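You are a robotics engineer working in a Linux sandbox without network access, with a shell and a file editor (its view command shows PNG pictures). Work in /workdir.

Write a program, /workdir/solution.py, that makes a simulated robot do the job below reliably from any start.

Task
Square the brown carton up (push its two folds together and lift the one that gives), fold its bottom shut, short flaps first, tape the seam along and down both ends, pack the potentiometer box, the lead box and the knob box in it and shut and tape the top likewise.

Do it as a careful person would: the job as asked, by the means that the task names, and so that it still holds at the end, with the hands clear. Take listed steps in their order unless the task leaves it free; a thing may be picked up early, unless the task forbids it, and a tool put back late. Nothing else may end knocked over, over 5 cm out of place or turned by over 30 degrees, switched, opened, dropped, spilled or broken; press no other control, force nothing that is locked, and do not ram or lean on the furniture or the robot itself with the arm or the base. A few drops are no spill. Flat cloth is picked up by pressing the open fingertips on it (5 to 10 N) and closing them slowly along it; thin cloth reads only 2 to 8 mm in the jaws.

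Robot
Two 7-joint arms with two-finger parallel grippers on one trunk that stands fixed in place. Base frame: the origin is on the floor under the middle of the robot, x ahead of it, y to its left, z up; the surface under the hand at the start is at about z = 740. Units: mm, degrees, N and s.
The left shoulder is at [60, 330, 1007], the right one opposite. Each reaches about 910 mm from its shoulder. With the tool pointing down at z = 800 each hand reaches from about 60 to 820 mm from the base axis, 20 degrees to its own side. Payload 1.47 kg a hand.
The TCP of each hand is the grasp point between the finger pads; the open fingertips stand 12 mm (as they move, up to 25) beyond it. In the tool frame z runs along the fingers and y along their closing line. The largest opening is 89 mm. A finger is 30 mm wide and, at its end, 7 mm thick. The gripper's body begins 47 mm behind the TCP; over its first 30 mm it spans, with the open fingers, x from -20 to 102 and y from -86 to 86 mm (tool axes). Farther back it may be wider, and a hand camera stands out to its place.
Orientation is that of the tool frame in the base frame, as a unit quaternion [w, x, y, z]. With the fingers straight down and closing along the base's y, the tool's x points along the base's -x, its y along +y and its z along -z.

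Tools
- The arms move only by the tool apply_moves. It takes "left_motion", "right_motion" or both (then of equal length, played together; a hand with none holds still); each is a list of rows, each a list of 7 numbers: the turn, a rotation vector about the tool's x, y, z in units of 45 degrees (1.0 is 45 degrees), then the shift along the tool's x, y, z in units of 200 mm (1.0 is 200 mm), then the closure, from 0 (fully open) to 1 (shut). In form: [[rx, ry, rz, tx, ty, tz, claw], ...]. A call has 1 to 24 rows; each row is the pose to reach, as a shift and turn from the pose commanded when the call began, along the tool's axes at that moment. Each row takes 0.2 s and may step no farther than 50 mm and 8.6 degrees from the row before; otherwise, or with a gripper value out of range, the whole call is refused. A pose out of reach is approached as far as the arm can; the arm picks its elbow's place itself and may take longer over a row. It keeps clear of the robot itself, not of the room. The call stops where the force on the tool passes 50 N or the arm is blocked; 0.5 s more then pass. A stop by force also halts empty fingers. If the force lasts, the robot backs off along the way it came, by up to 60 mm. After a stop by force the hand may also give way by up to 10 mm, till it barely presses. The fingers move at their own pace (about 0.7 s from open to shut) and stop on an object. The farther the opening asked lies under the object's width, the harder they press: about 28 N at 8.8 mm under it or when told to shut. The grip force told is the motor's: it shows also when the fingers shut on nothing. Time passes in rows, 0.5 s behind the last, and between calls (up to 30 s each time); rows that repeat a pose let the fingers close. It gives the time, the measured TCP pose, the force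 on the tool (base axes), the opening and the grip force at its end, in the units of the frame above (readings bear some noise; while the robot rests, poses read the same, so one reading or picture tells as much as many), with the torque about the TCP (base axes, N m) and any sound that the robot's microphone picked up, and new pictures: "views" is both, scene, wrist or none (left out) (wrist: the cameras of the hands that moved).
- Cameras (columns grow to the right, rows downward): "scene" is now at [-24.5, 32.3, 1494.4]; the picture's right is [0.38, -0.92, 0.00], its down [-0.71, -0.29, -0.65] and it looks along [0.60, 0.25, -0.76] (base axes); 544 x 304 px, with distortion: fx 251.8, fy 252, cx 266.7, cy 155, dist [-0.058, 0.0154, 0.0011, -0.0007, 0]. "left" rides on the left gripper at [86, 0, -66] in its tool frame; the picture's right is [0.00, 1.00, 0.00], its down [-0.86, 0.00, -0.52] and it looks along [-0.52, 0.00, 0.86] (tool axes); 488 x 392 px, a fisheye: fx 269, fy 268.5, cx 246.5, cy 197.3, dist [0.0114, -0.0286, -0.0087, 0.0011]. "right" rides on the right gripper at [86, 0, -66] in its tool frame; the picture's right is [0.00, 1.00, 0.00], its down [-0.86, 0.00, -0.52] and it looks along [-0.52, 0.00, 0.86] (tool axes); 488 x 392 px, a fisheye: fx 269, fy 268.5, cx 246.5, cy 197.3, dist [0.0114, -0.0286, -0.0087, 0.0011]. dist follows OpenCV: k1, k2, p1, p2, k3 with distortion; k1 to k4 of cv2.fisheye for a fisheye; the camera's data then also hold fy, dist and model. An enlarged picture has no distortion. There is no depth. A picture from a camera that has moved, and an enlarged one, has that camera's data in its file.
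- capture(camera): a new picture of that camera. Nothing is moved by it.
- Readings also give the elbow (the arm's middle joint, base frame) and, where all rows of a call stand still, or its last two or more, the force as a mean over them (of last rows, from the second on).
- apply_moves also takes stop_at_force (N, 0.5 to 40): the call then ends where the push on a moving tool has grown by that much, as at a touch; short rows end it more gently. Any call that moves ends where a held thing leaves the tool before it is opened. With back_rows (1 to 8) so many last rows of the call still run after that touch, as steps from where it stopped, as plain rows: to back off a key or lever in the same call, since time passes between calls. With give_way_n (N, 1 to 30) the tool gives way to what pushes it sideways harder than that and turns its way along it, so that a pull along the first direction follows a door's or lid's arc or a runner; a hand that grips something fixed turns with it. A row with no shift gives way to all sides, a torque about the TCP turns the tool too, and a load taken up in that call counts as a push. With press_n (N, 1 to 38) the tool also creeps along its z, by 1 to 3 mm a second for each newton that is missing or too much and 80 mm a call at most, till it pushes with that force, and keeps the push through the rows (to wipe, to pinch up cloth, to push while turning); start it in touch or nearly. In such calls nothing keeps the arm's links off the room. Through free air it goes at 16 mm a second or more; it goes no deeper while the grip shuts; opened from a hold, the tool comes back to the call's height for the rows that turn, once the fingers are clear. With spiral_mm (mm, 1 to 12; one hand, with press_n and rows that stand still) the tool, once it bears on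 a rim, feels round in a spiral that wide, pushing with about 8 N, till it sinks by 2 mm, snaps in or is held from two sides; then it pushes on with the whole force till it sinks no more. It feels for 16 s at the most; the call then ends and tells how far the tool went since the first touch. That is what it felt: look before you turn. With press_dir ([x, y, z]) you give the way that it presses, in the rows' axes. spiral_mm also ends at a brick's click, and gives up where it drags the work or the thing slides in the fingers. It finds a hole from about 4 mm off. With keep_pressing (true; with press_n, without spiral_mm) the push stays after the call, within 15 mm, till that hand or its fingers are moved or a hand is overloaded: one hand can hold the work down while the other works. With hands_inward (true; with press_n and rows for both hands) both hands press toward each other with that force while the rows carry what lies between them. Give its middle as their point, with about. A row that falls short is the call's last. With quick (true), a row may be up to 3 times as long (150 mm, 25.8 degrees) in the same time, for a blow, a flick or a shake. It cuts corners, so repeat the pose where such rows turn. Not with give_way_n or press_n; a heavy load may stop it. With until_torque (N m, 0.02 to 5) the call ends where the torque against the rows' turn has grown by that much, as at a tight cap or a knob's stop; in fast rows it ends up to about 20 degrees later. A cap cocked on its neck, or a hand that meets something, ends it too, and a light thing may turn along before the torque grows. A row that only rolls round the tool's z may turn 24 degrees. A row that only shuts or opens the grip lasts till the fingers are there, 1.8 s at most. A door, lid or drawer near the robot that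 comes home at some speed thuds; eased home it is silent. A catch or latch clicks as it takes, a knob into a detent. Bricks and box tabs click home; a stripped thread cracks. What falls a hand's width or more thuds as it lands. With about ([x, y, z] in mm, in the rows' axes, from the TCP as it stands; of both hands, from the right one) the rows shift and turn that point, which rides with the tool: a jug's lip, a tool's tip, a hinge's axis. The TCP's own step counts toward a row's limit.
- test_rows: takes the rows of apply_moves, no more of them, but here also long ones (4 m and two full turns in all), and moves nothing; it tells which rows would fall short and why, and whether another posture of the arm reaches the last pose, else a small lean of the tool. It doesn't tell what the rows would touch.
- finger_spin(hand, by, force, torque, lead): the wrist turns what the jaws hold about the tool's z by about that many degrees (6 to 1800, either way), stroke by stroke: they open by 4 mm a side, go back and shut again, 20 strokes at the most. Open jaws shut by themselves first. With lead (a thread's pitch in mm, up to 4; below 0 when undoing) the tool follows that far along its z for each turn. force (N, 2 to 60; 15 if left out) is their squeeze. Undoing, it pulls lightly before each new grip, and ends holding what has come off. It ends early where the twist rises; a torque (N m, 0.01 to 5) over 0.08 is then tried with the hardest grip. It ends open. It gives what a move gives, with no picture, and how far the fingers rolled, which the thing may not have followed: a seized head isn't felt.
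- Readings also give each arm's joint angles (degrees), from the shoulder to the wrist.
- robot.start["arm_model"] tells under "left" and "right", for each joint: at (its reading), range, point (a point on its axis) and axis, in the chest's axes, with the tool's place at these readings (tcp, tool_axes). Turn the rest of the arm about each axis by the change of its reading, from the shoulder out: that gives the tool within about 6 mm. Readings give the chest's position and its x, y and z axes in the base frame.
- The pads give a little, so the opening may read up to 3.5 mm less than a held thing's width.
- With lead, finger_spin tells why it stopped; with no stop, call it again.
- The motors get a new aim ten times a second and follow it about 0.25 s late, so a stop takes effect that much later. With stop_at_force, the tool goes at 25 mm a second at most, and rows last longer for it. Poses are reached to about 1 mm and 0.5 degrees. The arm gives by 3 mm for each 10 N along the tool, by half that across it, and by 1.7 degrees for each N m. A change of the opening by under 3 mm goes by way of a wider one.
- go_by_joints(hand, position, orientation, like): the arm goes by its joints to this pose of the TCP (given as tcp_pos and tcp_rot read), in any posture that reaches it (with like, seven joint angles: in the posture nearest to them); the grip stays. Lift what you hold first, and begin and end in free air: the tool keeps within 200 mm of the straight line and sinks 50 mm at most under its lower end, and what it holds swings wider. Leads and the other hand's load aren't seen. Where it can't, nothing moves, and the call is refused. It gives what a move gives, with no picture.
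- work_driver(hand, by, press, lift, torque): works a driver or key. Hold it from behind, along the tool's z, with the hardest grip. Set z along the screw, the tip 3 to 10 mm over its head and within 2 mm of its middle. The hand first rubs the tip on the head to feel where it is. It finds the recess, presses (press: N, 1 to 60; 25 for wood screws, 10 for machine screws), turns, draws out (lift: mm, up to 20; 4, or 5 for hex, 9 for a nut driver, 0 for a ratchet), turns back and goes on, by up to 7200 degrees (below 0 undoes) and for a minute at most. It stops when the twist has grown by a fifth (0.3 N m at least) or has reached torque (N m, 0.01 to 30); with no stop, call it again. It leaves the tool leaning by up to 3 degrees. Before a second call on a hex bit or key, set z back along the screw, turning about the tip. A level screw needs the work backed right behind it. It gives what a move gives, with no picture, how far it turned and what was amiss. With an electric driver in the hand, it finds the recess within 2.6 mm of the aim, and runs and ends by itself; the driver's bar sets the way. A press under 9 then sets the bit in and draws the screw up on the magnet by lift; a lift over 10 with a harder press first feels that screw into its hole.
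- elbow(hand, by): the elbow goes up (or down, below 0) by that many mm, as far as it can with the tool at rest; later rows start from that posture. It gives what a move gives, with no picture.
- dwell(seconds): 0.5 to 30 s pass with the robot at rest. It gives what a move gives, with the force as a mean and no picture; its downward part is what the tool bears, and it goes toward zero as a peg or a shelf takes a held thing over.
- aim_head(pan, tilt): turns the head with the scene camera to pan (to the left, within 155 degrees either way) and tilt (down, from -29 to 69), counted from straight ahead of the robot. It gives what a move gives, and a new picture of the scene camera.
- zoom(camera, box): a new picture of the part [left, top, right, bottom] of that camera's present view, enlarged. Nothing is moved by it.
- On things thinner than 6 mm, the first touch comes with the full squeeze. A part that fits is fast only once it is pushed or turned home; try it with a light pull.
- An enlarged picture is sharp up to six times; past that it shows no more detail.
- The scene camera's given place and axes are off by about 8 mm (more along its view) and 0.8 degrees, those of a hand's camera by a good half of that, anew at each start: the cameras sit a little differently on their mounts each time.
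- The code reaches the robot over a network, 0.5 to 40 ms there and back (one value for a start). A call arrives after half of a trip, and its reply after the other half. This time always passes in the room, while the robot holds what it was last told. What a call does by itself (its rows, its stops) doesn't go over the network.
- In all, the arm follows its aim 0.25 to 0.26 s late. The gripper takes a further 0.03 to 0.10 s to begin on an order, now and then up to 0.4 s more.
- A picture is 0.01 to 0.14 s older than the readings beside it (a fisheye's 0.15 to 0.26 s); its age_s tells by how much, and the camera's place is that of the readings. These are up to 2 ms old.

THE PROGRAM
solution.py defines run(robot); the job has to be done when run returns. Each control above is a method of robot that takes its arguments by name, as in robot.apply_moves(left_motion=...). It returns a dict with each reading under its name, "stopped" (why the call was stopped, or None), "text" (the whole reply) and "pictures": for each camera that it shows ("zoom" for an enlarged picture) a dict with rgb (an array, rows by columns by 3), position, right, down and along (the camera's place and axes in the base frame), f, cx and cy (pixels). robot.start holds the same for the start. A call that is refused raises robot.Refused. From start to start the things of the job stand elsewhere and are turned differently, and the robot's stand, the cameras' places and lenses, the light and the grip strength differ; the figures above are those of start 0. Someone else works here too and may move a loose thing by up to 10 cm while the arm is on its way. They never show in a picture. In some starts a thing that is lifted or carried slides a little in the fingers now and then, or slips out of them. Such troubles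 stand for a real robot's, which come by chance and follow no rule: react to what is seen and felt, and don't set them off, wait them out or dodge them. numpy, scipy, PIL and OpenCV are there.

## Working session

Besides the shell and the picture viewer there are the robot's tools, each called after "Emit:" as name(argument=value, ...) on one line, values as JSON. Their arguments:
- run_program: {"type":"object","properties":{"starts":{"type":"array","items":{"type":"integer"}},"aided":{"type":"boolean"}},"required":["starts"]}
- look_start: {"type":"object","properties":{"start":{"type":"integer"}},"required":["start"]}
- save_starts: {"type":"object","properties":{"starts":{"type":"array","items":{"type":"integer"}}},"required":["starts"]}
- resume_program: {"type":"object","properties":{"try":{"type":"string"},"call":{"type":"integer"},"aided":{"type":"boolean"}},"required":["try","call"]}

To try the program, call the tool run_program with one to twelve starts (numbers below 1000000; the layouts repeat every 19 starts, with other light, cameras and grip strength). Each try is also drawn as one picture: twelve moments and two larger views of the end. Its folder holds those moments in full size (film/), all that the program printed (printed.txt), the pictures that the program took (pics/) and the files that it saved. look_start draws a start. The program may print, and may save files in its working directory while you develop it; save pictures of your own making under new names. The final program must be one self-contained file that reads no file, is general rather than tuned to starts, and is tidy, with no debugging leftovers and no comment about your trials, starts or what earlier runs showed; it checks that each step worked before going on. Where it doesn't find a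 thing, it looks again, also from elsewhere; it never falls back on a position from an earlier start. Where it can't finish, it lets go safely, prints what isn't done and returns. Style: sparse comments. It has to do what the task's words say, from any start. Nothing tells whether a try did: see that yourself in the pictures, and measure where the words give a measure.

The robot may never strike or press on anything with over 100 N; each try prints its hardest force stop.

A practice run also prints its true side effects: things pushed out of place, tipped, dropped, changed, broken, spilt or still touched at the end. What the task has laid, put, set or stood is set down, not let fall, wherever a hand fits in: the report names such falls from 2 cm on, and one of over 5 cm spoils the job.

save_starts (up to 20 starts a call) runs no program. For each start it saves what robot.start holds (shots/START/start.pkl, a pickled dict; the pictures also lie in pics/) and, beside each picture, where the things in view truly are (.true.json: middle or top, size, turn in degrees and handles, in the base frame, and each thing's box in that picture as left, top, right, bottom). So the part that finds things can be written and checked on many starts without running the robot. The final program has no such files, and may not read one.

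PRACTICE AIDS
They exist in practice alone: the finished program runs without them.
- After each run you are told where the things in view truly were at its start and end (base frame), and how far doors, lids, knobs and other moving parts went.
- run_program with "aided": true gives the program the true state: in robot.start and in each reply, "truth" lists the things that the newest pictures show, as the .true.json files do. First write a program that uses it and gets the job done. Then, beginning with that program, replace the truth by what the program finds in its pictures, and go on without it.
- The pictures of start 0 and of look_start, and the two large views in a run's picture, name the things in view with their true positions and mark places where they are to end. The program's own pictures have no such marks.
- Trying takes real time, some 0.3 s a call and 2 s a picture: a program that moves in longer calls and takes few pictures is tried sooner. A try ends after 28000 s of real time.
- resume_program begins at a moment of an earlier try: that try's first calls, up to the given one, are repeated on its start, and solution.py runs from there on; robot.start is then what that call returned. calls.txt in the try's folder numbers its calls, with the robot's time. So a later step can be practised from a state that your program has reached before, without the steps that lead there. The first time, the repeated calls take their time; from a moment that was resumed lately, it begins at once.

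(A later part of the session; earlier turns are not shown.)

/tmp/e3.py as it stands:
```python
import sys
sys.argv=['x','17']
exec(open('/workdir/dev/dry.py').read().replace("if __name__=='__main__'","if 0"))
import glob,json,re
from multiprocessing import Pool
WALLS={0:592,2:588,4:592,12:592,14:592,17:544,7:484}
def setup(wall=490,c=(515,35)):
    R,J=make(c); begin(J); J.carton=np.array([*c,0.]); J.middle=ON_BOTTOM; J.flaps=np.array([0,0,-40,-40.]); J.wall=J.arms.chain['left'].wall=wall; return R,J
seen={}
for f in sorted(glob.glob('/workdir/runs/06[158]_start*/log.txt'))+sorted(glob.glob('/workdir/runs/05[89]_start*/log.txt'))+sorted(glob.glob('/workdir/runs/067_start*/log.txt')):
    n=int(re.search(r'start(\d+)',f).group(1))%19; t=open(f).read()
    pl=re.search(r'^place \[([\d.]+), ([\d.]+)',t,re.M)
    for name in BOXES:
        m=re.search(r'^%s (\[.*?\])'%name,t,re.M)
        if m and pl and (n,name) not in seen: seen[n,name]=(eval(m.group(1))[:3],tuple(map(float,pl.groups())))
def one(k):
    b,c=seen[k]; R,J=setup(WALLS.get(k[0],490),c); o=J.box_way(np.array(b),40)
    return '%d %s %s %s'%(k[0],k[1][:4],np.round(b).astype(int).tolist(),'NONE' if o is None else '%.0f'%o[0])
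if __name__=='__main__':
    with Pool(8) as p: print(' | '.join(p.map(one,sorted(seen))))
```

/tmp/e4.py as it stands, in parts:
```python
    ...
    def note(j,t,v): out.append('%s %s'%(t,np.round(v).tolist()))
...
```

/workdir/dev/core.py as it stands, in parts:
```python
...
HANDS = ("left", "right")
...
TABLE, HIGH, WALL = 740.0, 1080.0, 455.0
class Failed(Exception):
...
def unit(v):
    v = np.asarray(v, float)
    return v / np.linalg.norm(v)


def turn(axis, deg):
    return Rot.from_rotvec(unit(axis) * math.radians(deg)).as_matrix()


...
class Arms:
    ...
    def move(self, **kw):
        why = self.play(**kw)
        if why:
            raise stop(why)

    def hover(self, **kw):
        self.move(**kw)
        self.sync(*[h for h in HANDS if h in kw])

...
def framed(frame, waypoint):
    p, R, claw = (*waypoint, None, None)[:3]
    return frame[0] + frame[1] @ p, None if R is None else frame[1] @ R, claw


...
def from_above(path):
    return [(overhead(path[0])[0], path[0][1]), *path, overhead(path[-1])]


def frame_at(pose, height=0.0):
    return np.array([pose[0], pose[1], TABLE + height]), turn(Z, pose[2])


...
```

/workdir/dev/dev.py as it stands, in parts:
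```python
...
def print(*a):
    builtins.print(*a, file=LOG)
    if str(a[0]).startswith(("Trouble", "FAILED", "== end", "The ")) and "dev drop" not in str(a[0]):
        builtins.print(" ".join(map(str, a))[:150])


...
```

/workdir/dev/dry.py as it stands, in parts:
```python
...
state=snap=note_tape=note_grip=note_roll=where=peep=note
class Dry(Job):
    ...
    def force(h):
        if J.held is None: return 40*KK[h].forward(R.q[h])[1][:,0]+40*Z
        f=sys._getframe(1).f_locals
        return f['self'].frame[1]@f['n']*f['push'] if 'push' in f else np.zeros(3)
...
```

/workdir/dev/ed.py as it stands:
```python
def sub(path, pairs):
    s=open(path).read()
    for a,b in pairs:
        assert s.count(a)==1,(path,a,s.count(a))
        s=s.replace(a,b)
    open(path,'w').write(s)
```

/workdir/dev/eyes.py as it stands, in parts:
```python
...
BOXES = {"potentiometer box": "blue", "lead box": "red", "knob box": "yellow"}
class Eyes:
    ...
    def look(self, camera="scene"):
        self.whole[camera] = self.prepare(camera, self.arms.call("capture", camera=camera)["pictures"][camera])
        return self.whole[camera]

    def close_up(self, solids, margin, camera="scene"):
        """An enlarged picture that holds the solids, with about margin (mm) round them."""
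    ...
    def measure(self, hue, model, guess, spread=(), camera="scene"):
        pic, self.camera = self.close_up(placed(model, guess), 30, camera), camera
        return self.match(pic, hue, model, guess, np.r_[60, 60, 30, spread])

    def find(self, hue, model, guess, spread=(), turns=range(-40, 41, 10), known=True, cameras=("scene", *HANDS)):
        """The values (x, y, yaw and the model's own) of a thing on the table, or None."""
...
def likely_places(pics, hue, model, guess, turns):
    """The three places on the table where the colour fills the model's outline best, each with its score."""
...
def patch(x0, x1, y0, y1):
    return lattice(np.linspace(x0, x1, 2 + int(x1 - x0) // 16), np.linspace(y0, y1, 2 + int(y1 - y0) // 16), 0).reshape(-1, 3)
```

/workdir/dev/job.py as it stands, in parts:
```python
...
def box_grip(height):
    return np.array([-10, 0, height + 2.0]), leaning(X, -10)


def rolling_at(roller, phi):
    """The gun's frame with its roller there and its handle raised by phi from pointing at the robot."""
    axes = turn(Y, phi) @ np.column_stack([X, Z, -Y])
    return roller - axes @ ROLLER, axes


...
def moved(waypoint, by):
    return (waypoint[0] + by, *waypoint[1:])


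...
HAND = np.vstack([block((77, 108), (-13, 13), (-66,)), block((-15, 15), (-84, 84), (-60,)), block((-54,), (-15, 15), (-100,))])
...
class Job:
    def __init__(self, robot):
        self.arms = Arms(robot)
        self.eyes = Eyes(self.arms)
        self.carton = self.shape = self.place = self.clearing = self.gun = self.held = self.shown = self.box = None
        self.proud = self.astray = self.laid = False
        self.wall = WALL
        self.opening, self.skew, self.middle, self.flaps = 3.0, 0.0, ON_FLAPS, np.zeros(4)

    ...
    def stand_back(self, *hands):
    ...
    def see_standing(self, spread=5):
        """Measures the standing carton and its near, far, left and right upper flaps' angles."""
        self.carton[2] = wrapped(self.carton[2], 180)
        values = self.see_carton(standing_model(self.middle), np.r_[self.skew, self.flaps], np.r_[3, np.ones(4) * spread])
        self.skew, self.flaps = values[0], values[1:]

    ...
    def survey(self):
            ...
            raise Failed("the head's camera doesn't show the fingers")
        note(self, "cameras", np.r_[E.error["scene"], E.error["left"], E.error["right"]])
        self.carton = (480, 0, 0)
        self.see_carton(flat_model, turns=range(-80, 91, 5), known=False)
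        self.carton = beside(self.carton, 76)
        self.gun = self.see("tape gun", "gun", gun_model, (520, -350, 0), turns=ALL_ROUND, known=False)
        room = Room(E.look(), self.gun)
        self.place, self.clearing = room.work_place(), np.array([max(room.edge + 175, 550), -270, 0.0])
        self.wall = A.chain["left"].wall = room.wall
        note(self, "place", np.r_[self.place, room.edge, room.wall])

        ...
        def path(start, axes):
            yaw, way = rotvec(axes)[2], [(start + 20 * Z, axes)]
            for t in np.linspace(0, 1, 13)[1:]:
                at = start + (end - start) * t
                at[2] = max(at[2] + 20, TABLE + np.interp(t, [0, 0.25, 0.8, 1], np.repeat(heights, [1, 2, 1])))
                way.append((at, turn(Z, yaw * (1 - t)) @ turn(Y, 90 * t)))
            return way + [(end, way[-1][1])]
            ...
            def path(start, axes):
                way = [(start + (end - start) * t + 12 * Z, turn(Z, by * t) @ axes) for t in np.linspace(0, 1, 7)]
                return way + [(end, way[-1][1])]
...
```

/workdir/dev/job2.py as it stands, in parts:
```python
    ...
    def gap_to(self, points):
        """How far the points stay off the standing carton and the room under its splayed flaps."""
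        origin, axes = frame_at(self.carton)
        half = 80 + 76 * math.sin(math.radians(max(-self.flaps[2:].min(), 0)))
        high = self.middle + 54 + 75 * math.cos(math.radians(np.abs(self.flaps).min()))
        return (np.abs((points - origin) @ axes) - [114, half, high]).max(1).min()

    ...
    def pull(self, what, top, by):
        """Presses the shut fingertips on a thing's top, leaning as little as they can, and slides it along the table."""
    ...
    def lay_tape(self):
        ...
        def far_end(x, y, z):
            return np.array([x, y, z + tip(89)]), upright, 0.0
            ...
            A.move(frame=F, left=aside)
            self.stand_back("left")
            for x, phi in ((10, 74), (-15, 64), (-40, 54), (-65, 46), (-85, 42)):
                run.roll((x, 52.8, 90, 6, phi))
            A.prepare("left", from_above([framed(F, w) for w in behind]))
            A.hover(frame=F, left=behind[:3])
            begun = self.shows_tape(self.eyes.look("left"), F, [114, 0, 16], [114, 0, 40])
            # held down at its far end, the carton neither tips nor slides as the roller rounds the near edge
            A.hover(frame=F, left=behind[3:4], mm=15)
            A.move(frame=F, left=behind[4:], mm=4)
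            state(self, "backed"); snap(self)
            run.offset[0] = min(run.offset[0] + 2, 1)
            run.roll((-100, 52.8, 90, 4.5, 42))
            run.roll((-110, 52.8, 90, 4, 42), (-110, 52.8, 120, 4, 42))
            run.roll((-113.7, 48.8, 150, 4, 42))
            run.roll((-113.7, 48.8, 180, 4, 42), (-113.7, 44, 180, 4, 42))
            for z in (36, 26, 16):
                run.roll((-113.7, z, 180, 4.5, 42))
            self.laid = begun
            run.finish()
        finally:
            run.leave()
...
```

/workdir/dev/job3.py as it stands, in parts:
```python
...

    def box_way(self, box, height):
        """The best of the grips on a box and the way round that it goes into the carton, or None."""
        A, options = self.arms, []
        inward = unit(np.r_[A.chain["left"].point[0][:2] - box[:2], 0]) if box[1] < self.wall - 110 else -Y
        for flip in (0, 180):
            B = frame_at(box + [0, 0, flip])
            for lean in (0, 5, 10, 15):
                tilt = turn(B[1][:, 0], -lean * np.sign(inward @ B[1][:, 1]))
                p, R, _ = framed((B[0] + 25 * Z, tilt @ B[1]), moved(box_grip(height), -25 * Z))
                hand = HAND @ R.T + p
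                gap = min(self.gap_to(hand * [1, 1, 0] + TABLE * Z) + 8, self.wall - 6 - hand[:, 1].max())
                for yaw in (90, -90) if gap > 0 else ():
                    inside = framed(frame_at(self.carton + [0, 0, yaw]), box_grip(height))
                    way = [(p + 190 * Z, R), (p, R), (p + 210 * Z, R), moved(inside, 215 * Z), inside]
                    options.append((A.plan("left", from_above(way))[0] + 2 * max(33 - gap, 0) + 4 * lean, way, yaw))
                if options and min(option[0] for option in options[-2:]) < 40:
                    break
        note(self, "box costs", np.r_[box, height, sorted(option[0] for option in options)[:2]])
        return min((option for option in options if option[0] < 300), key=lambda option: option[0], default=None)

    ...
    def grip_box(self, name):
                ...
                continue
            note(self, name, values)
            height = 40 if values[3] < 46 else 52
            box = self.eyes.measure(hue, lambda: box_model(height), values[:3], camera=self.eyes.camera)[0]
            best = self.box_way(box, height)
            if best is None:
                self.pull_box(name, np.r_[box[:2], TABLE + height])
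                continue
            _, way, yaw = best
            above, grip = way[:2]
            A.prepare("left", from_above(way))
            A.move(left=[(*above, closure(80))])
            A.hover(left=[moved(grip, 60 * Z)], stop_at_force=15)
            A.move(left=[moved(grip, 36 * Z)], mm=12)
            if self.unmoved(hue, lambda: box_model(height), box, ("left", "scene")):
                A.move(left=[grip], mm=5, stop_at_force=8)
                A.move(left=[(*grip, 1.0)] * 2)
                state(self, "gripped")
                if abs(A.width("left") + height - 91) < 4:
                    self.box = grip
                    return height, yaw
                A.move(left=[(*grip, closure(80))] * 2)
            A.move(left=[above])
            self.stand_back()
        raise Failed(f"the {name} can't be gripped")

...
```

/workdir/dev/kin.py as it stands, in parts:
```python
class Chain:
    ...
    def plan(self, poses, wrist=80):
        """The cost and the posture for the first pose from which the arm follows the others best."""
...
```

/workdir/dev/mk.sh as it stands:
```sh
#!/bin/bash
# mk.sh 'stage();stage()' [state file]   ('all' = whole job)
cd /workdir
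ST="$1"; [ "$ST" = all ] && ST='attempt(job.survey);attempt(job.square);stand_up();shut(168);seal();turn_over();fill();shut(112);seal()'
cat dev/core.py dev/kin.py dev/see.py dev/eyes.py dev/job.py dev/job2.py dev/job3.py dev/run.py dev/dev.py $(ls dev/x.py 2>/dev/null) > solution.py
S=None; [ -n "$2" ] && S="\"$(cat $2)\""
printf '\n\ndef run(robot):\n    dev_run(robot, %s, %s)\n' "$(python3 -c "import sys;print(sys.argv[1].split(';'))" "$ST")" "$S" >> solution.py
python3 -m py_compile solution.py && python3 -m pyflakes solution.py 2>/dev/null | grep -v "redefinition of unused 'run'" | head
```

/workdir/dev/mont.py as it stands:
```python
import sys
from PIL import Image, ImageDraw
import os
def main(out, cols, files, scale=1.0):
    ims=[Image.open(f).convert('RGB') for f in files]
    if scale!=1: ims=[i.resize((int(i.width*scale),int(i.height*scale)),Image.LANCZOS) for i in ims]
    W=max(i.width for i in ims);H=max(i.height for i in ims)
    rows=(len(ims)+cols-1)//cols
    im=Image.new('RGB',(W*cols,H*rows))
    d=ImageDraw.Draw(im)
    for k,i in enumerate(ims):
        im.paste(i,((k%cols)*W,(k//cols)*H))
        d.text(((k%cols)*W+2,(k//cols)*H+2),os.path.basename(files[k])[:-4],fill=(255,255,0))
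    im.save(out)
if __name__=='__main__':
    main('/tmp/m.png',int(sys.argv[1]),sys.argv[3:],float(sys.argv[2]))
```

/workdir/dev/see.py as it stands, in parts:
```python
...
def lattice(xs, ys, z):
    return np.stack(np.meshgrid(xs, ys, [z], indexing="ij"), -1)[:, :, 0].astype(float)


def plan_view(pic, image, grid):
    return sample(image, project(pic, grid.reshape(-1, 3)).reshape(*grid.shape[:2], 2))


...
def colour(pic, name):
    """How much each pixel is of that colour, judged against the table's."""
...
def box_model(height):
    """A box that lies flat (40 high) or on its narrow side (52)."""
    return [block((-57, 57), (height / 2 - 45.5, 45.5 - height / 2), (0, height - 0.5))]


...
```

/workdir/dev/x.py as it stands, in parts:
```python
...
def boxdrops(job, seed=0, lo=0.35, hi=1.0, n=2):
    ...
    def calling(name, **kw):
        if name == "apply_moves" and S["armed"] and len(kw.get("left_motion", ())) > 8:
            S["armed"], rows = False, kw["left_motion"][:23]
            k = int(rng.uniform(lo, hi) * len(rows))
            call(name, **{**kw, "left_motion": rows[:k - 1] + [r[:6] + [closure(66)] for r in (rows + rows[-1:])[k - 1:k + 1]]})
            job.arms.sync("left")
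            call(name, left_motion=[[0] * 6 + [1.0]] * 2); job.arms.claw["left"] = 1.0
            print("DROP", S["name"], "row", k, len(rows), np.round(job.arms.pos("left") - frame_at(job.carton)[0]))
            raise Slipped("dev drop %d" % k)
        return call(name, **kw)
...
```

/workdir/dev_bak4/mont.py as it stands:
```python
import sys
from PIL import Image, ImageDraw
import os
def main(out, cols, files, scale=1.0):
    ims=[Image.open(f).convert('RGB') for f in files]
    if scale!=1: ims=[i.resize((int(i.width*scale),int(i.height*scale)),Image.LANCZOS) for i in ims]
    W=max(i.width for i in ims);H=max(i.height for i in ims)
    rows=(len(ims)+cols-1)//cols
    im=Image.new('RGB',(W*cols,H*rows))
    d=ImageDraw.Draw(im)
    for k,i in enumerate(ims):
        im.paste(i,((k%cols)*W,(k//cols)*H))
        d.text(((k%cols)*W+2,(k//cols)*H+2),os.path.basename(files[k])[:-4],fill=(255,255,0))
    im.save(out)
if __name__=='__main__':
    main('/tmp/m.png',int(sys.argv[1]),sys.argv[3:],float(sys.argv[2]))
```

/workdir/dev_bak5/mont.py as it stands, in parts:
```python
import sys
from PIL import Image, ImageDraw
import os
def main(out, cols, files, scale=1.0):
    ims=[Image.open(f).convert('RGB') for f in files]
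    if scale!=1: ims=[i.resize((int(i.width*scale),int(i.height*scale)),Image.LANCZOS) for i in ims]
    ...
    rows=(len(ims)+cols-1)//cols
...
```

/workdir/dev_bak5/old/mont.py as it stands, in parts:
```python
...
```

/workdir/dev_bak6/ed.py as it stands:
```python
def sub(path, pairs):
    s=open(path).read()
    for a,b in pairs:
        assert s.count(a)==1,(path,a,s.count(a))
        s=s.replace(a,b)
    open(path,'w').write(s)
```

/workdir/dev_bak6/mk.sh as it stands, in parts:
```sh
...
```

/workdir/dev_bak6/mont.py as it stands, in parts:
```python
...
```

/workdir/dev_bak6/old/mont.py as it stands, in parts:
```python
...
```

```bash
cd /workdir
grep -n "roll 114\|roll 110\|roll 105\|tape at\|Trouble: the tape\|in hand" runs/068_start9/log.txt | cut -c1-100 | head -24; grep -A3 "Trouble: a move" runs/068_start10/log.txt | cut -c1-150; grep -h "roll -11[04] \(53\|49\)" runs/068_start10/log.txt runs/068_start18/log.txt | cut -c1-70 | head -12; for s in 0 1 2 5 6 7 9 10 12 15 16 18; do echo -n "$s:$(grep -c "roll -" runs/068_start$s/log.txt)/$(grep -c backed runs/068_start$s/log.txt) $(grep backed runs/068_start$s/log.txt | sed 's/.*l e[^F]*F\(\[[^]]*\]\).*/\1/' | tr -d ' \n') "; done
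```

```text
63:in hand [ 1.9 -3.  -0.2] 0.32 centre err [-3.3 -0.   1.3] handle [-96.7 -16.9  30.8]
67:    roll 114 6 felt 1.7 off [0. 0.] F [2 1 1] L [1 1 8] 
68:    roll 114 6 felt 3.7 off [-2.3  0. ] F [4 0 1] L [0 0 8] 
69:    roll 114 24 felt 4.9 off [-4.5  0. ] F [5 0 1] L [-1  1  8] rip
70:    roll 114 42 felt 4.0 off [-4.7  0. ] F [4 1 1] L [-2  0  9] rip
71:    roll 110 53 felt 4.4 off [-6.4  0. ] F [1 0 4] L [-2  0  6] rip
72:    roll 105 53 felt 6.7 off [-6.7 -0.4] F [3 1 7] L [-1 -1  6] 
81:tape at [114.   0.  16.] min 0.06 med 0.55 share 0.96
97:tape at [-102.    0.   53.] min 0.55 med 0.59 share 1.00
98:tape at [-114.    0.   16.] min -0.03 med -0.02 share 0.00
99:Trouble: the tape can't be seen all along the seam and down both ends
114:in hand [ 2.7 -1.6  0.2] 0.32 centre err [-3.2  0.3  1.6] handle [-96.5 -16.9  30.5]
118:    roll 114 6 felt 2.2 off [0. 0.] F [2 0 1] L [1 1 8] 
119:    roll 114 6 felt 3.2 off [-1.4  0. ] F [ 3 -1  1] L [-1  1  8] rip
120:    roll 114 6 felt 4.6 off [-4.6  0. ] F [ 5 -1  2] L [-2  1  8] 
121:    roll 114 24 felt 4.8 off [-5.3  0. ] F [ 5 -1  0] L [-3  1  8] rip
122:    roll 114 42 felt 3.7 off [-5.6  0. ] F [4 0 0] L [-2  0  7] rip
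123:    roll 110 53 felt 6.5 off [-7.9  0. ] F [ 1 -1  7] L [-2  1  8] rip
124:    roll 105 53 felt 6.3 off [-7.3  1. ] F [ 1 -1  6] L [-3  0  8] 
133:tape at [114.   0.  16.] min 0.53 med 0.58 share 1.00
151:tape at [-102.    0.   53.] min 0.56 med 0.59 share 1.00
152:tape at [-114.    0.   16.] min 0.85 med 0.89 share 1.00
Trouble: a move was stopped: stopped in row 6 (right hand): the force on the tool changed by as much as was asked; the commanded pose now lies on the 
    at square:1000 pop_open:940 move:189 call 56
  trouble t=77 l e[0, 0, 0] F[0.0, -0.2, -1.1] w70 r e[0, 0, 0] F[-0.1, -0.1, 0.0] w70
    hands in carton's frame [  2. 220.  20.] [   1. -170.  108.]
    roll -110 53 felt 0.4 off [-3.5  3.9] F [0 0 0] L [-1  0  5] 
    roll -110 53 felt 0.7 off [-2.7  2.5] F [0 0 0] L [-1  0  6] 
    roll -110 53 felt 2.0 off [-1.9  1.2] F [-2  0  1] L [-2  0  6] 
    roll -114 49 felt 2.6 off [-1.4  0.4] F [-2  0  2] L [-1  1  7] 
    roll -110 53 felt 0.4 off [-1.1 -0.3] F [0 0 0] L [-3  2  6] 
    roll -110 53 felt 5.3 off [-0.3 -1.7] F [-3 -1  4] L [-2  1  5] 
    roll -114 49 felt 0.1 off [-0.6 -1.2] F [-1  0 -1] L [-2  1  6] 
    roll -114 49 felt 1.7 off [ 0.7 -2. ] F [-1 -1  1] L [-2  2  6] 
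    roll -110 53 felt 2.5 off [-3.2  0.7] F [ 0 -1  3] L [-2  0  5] 
    roll -114 49 felt 0.4 off [-2.9  0.1] F [0 0 1] L [-1  0  3] 
    roll -114 49 felt 1.4 off [-1.6 -0.6] F [-1 -1  1] L [-1  0  4] 
    roll -114 49 felt 2.8 off [-0.8 -1.1] F [-2  0  2] L [ 1 -1  3] 
0:17/1 [-3.1,0.7,8.7] 1:30/2 [-0.6,1.0,8.5][-2.4,1.4,7.7] 2:14/1 [-2.1,1.7,7.2] 5:17/1 [-1.5,0.6,6.2] 6:14/1 [-4.1,1.9,7.8] 7:15/1 [-3.2,1.6,9.3] 9:30/2 [0.1,0.2,4.0][-2.6,1.3,6.2] 10:29/2 [-2.3,0.4,6.7][-1.7,0.8,6.4] 12:15/1 [-1.2,1.3,7.1] 15:28/2 [2.6,0.4,4.7][-1.8,1.3,5.8] 16:13/1 [-3.1,1.0,8.4] 18:32/2 [-1.7,0.7,4.3][-4.5,0.2,7.6] 
```

```bash
cd /workdir; sed -n 78,98p runs/068_start9/log.txt | cut -c1-125 | grep -v "^    carton"; ls runs/068_start9/tape_* | head -3; python3 dev/mont.py 2 1 $(ls runs/068_start9/tape_*_-114.png); for s in 0 1 2 5 6 7 9 10 12 15 16 18; do echo -n "$s: $(grep "roll -114 6 " runs/068_start$s/log.txt | sed -e 's/.*felt//' -e 's/F.*//' | tr -s ' ' | tr -d '\n') | "; done
```

```text
    roll -40 53 felt 6.7 off [-6.7  1.8] F [0 1 7] L [ 0  1 -1] rip, rip
    roll -65 53 felt 6.2 off [-6.7  2.3] F [-1  0  6] L [-1  0  0] rip
    roll -85 53 felt 7.4 off [-6.7  2.5] F [-1  1  7] L [0 0 0] rip
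tape at [114.   0.  16.] min 0.06 med 0.55 share 0.96
  backed t=373 l e[1, 0, 5] F[0.1, 0.2, 4.0] w89 r e[0, -1, 1] F[-0.6, -0.5, 2.8] w22
    roll -100 53 felt 3.6 off [-4.7  4.1] F [1 1 4] L [-1  1  4] rip
    roll -110 53 felt 2.1 off [-4.7  3.1] F [-2  1  1] L [-1  0  4] 
    roll -114 49 felt 2.8 off [-4.3  2.3] F [-3  1  1] L [0 0 3] 
    roll -114 44 felt 1.6 off [-3.9  2.1] F [-2  1  1] L [2 0 4] 
    roll -114 44 felt 2.8 off [-1.5  2.1] F [-3  1  0] L [2 1 3] 
    roll -114 36 felt 3.6 off [-0.4  2.1] F [-4  0  1] L [3 0 3] 
    roll -114 26 felt 2.6 off [0.5 2.1] F [-3  1  2] L [2 0 4] 
    roll -114 26 felt 3.5 off [2.4 2.1] F [-4  0  0] L [2 0 3] 
    roll -114 16 felt 3.2 off [3.3 2.1] F [-3  1  1] L [1 0 3] 
    roll -114 6 felt 3.2 off [4.6 2.1] F [-3  1  0] L [2 0 3] 
  tilt 46 heard: snap t=386 l e[3, 0, 5] F[2.1, 0.1, 3.6] w89 r e[1, 0, -2] F[-2.9, -0.8, -4.3] w22
  gun down -1.3 t=415 l e[0, 0, 0] F[-0.4, -0.1, 0.8] w89 r e[0, 0, 0] F[0.7, 0.2, -2.5] w22
carton [532.2, 16.6, 8.5, -2.6, 90.0, 90.0, 91.1, 87.9] true [529.5  16.5 866. ] front [538. -60.] yaw 9.0 bbf=90 bw=93 fbf=9
tape at [-102.    0.   53.] min 0.55 med 0.59 share 1.00
tape at [-114.    0.   16.] min -0.03 med -0.02 share 0.00
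runs/068_start9/tape_205_114.png
runs/068_start9/tape_233_-102.png
runs/068_start9/tape_233_-114.png
0:  5.0 off [ 6.3 -5.2]  | 1:  3.7 off [6.1 0.6]  3.9 off [-0.3 -6.3]  | 2:  4.6 off [-0.6 -2.5]  | 5:  3.7 off [ 7.7 -5.8]  | 6:  3.6 off [ 2.2 -2.7]  | 7:  3.9 off [ 4.7 -2.6]  | 9:  3.2 off [4.6 2.1]  4.1 off [0.3 0.6]  | 10:  3.6 off [1.2 0.1]  4.5 off [ 1.6 -2.4]  | 12:  3.5 off [ 0.4 -5.2]  | 15:  4.1 off [2.2 0. ]  5.3 off [ 4.6 -6.4]  | 16:  3.4 off [ 0.7 -0.8]  | 18:  3.1 off [ 3.8 -3.7]  2.5 off [ 1.4 -3.4]  3.2 off [ 3.4 -3.4]  | 
```

```bash
cd /workdir; cat > /tmp/p.py <<'E'
import sys; sys.path.insert(0,'/workdir/dev')
from ed import sub
sub('dev/job2.py',[('''            A.hover(frame=F, left=behind[3:4], mm=15)
            A.move(frame=F, left=behind[4:], mm=4)
''','''            A.hover(frame=F, left=behind[3:4], mm=15)
            for z in range(48, 32, -3):
                A.move(frame=F, left=[far_end(96, 0, z)] * 3, mm=4)
                if A.force("left")[2] > 9:
                    break
''')])
s=open('dev/job3.py').read()
a,b=s.index('    def box_way('),s.index('            _, way, yaw = best')
s=s[:a]+'''    def box_way(self, box, height, others):
        """The best of the grips on a box that have room, with its cost and the way round that it goes into the carton."""
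        A, options = self.arms, []
        inward = unit(np.r_[A.chain["left"].point[0][:2] - box[:2], 0]) if box[1] < self.wall - 110 else -Y
        for flip in (0, 180):
            B = frame_at(box + [0, 0, flip])
            fingers = np.vstack([patch(-27, 7, 40, 50), patch(-27, 7, -50, -40)]) @ B[1].T + B[0]
            for lean in (0, 5, 10, 15) if gap_to_boxes(fingers, others) > 2 else ():
                tilt = turn(B[1][:, 0], -lean * np.sign(inward @ B[1][:, 1]))
                p, R, _ = framed((B[0] + 25 * Z, tilt @ B[1]), moved(box_grip(height), -25 * Z))
                hand = HAND @ R.T + p
                gap = min(self.gap_to(hand * [1, 1, 0] + TABLE * Z) + 8, self.wall - 6 - hand[:, 1].max())
                for yaw in (90, -90) if gap > 0 else ():
                    inside = framed(frame_at(self.carton + [0, 0, yaw]), box_grip(height))
                    way = [(p + 190 * Z, R), (p, R), (p + 210 * Z, R), moved(inside, 215 * Z), inside]
                    options.append((A.plan("left", from_above(way))[0] + 2 * max(33 - gap, 0) + 4 * lean, way, yaw))
                if options and min(option[0] for option in options[-2:]) < 40:
                    break
        note(self, "box costs", np.r_[box, height, sorted(option[0] for option in options)[:2]])
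        return min((option for option in options if option[0] < 300), key=lambda option: option[0], default=None)

    def shows_inside(self, hue):
        rim = lattice(np.r_[-105:106:3], np.r_[-70:71:3], 100) @ frame_at(self.carton)[1].T + frame_at(self.carton)[0]
        for h in HANDS:
            pic = self.eyes.close_up([rim.reshape(-1, 3)], 10, h)
            note(self, "inside " + hue, [100.0 * float(plan_view(pic, colour(pic, hue), rim).mean())])
            if plan_view(pic, colour(pic, hue), rim).mean() > 0.02:
                return True
        return False

    def see_box(self, name):
        """The pose and the height of a box that lies on the table, or None."""
        E, hue = self.eyes, BOXES[name]
        values = E.find(hue, box_model, (500, 300, 0, 46), [5], turns=range(-90, 90, 10), known=False)
        if values is None:
            return None
        note(self, name, values)
        height = 40 if values[3] < 46 else 52
        return E.measure(hue, lambda: box_model(height), values[:3], camera=E.camera)[0], height

    def see_odd_box(self, name):
        """The rough pose and the height of a box that stands on end or leans on something."""
        pics = [self.eyes.look(camera) for camera in ("scene", "left")]
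        fits = [(score, pose, height) for model, height in ((lambda: box_model(52), 62), (upright_box_model, 114))
                for pose, score in likely_places(pics, BOXES[name], model, np.array([500.0, 300, 0]), range(-90, 90, 10))
                if score > 0.35 and pose[1] > self.gun[1] + 170 and self.gap_to(frame_at(pose)[0][None]) > -50]
        note(self, "odd box", np.ravel([np.r_[100 * f[0], f[1], f[2]] for f in fits]))
        if not fits:
            raise Failed(f"the {name} can't be seen")
        return max(fits, key=lambda found: found[0])[1:]

    def pull_box(self, name, box, height, others):
        """Slides a box that can't be gripped as it is towards free room beside the carton."""
        top, (origin, axes) = frame_at(box, height)[0], frame_at(self.carton)
        outline = patch(-57, 57, -26, 26) @ turn(Z, box[2]).T + top

        def cost(by):
            x, y, _ = (top + by - origin) @ axes
            swept = np.vstack([outline + share * by for share in (0.25, 0.5, 0.75, 1)])
            walls = np.abs((swept - origin) @ axes)[:, :2] - [114, 80]
            return (np.hypot(max(abs(x - 30) - 110, 0), max(255 - abs(y), origin[1] + y + 140 - self.wall, 0)) + 0.15 * np.linalg.norm(by)
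                    + 2 * max(45 - gap_to_boxes(outline + by, others), 0) - 2 * min(gap_to_boxes(swept, others), 0)
                    - 8 * min(walls.max(1).min(), self.wall - swept[:, 1].max(), swept[:, 0].min() - self.edge + 30, 0))
        by = min((far * turn(Z, a) @ X for far in (55, 110, 170) for a in range(0, 360, 15)), key=cost)
        note(self, "pull by", by)
        self.pull(name, top + 8 * unit(by), by)
        self.stand_back()
        self.see_standing()

    def grip_box(self, name):
        """Grips a box, and gives its height and the way round that it goes into the carton."""
        A, hue, names = self.arms, BOXES[name], list(BOXES)
        for _ in range(6):
            others = [seen[0] for seen in map(self.see_box, names[names.index(name) + 1:]) if seen]
            seen = self.see_box(name)
            box, height = seen or self.see_odd_box(name)
            best = seen and self.box_way(box, height, others)
            if not best:
                self.pull_box(name, box, height, others)
                continue
'''+s[b:]
open('dev/job3.py','w').write(s)
sub('dev/job3.py',[('''                A.move(left=[(*grip, 1.0)] * 2)
                state(self, "gripped")
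''','''                A.move(left=[(*grip, 1.0)] * 2)
                state(self, "gripped")
''')])
sub('dev/job.py',[('''def rolling_at(''','''def gap_to_boxes(points, boxes):
    """How far the points stay off the boxes that lie at these poses, seen from above."""
    return min(((np.abs((points - origin) @ axes)[:, :2] - [57, 26]).max(1).min() for origin, axes in map(frame_at, boxes)), default=np.inf)


def rolling_at('''),
('''        self.wall = WALL
''','''        self.edge, self.wall = 0.0, WALL
'''),
('''        self.wall = A.chain["left"].wall = room.wall
''','''        self.edge, self.wall, A.chain["left"].wall = room.edge, room.wall, room.wall
''')])
E
python3 /tmp/p.py; dev/mk.sh all
cat > /tmp/e5.py <<'E'
exec(open('/tmp/e3.py').read().split('def one')[0])
def one(k):
    b,c=seen[k]; R,J=setup(WALLS.get(k[0],490),c); names=list(BOXES); J.edge={9:376,10:428,18:428}.get(k[0],280)
    others=[np.array(seen[k[0],n][0]) for n in names[names.index(k[1])+1:] if (k[0],n) in seen]
    B=frame_at(b); g=[]
    for f in (0,180):
        B=frame_at(np.array(b)+[0,0,f]); g.append(gap_to_boxes(np.vstack([patch(-27, 7, 40, 50), patch(-27, 7, -50, -40)]) @ B[1].T + B[0],others))
    return '%d%s %.0f'%(k[0],k[1][0],max(g)) if max(g)<25 else ''
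print([o for o in map(one,sorted(seen)) if o])
def pl(b,h,others):
    R,J=setup(); J.edge=280; out=[]
    J.pull=lambda n,t,by:out.append(np.round(by[:2]).tolist()); J.pull_box('b',np.array(b,float),h,[np.array(o,float) for o in others]); print(b,others,out)
pl((491,243,-56),40,[(394,208,15),(574,241,-50)]); pl((464,242,85),52,[(520,223,85),(641,286,20)]); pl((538,280,85),40,[(635,288,22)]); pl((448,208,81),40,[(641,284,20)]); pl((482,212,81),40,[(597,324,-76),(716,241,50)])
pl((745,449,-60),40,[]); pl((638,462,0),40,[]); pl((670,40,90),40,[]); pl((350,30,90),40,[]); pl((515,-90,0),40,[]); pl((500,300,0),114,[])
E
python3 /tmp/e5.py
```

```text
['2l 18', '7l 17', '11l 8']
(491, 243, -56) [(394, 208, 15), (574, 241, -50)] [[-28.0, 106.0]]
(464, 242, 85) [(520, 223, 85), (641, 286, 20)] [[-28.0, 106.0]]
(538, 280, 85) [(635, 288, 22)] [[-48.0, 27.0]]
(448, 208, 81) [(641, 284, 20)] [[28.0, 106.0]]
(482, 212, 81) [(597, 324, -76), (716, 241, 50)] [[-28.0, 106.0]]
(745, 449, -60) [] [[-120.0, -120.0]]
(638, 462, 0) [] [[-0.0, -110.0]]
(670, 40, 90) [] [[0.0, 170.0]]
(350, 30, 90) [] [[-0.0, -170.0]]
(515, -90, 0) [] [[-44.0, -164.0]]
(500, 300, 0) [] [[53.0, 14.0]]
```

```bash
cd /workdir; cat > /tmp/p.py <<'E'
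import sys; sys.path.insert(0,'/workdir/dev')
from ed import sub
sub('dev/x.py',[('''            k = int(rng.uniform(lo, hi) * len(rows))
''','''            p0, R0 = job.arms.cmd["left"]
            ok = [i + 1 for i, r in enumerate(rows) if (p0 + R0 @ r[3:6] * 200)[1] > job.carton[1] + 205] or [3]
            k = max(ok[int(rng.uniform(lo, hi) * len(ok))], 2)
''')])
E
python3 /tmp/p.py; dev/mk.sh 'attempt(job.survey);attempt(job.square);boxdrops(job,6,0.4,1.0,3);stand_up();shut(168);seal();turn_over();fill();shut(112);seal()'
```

```text
(no output)
```

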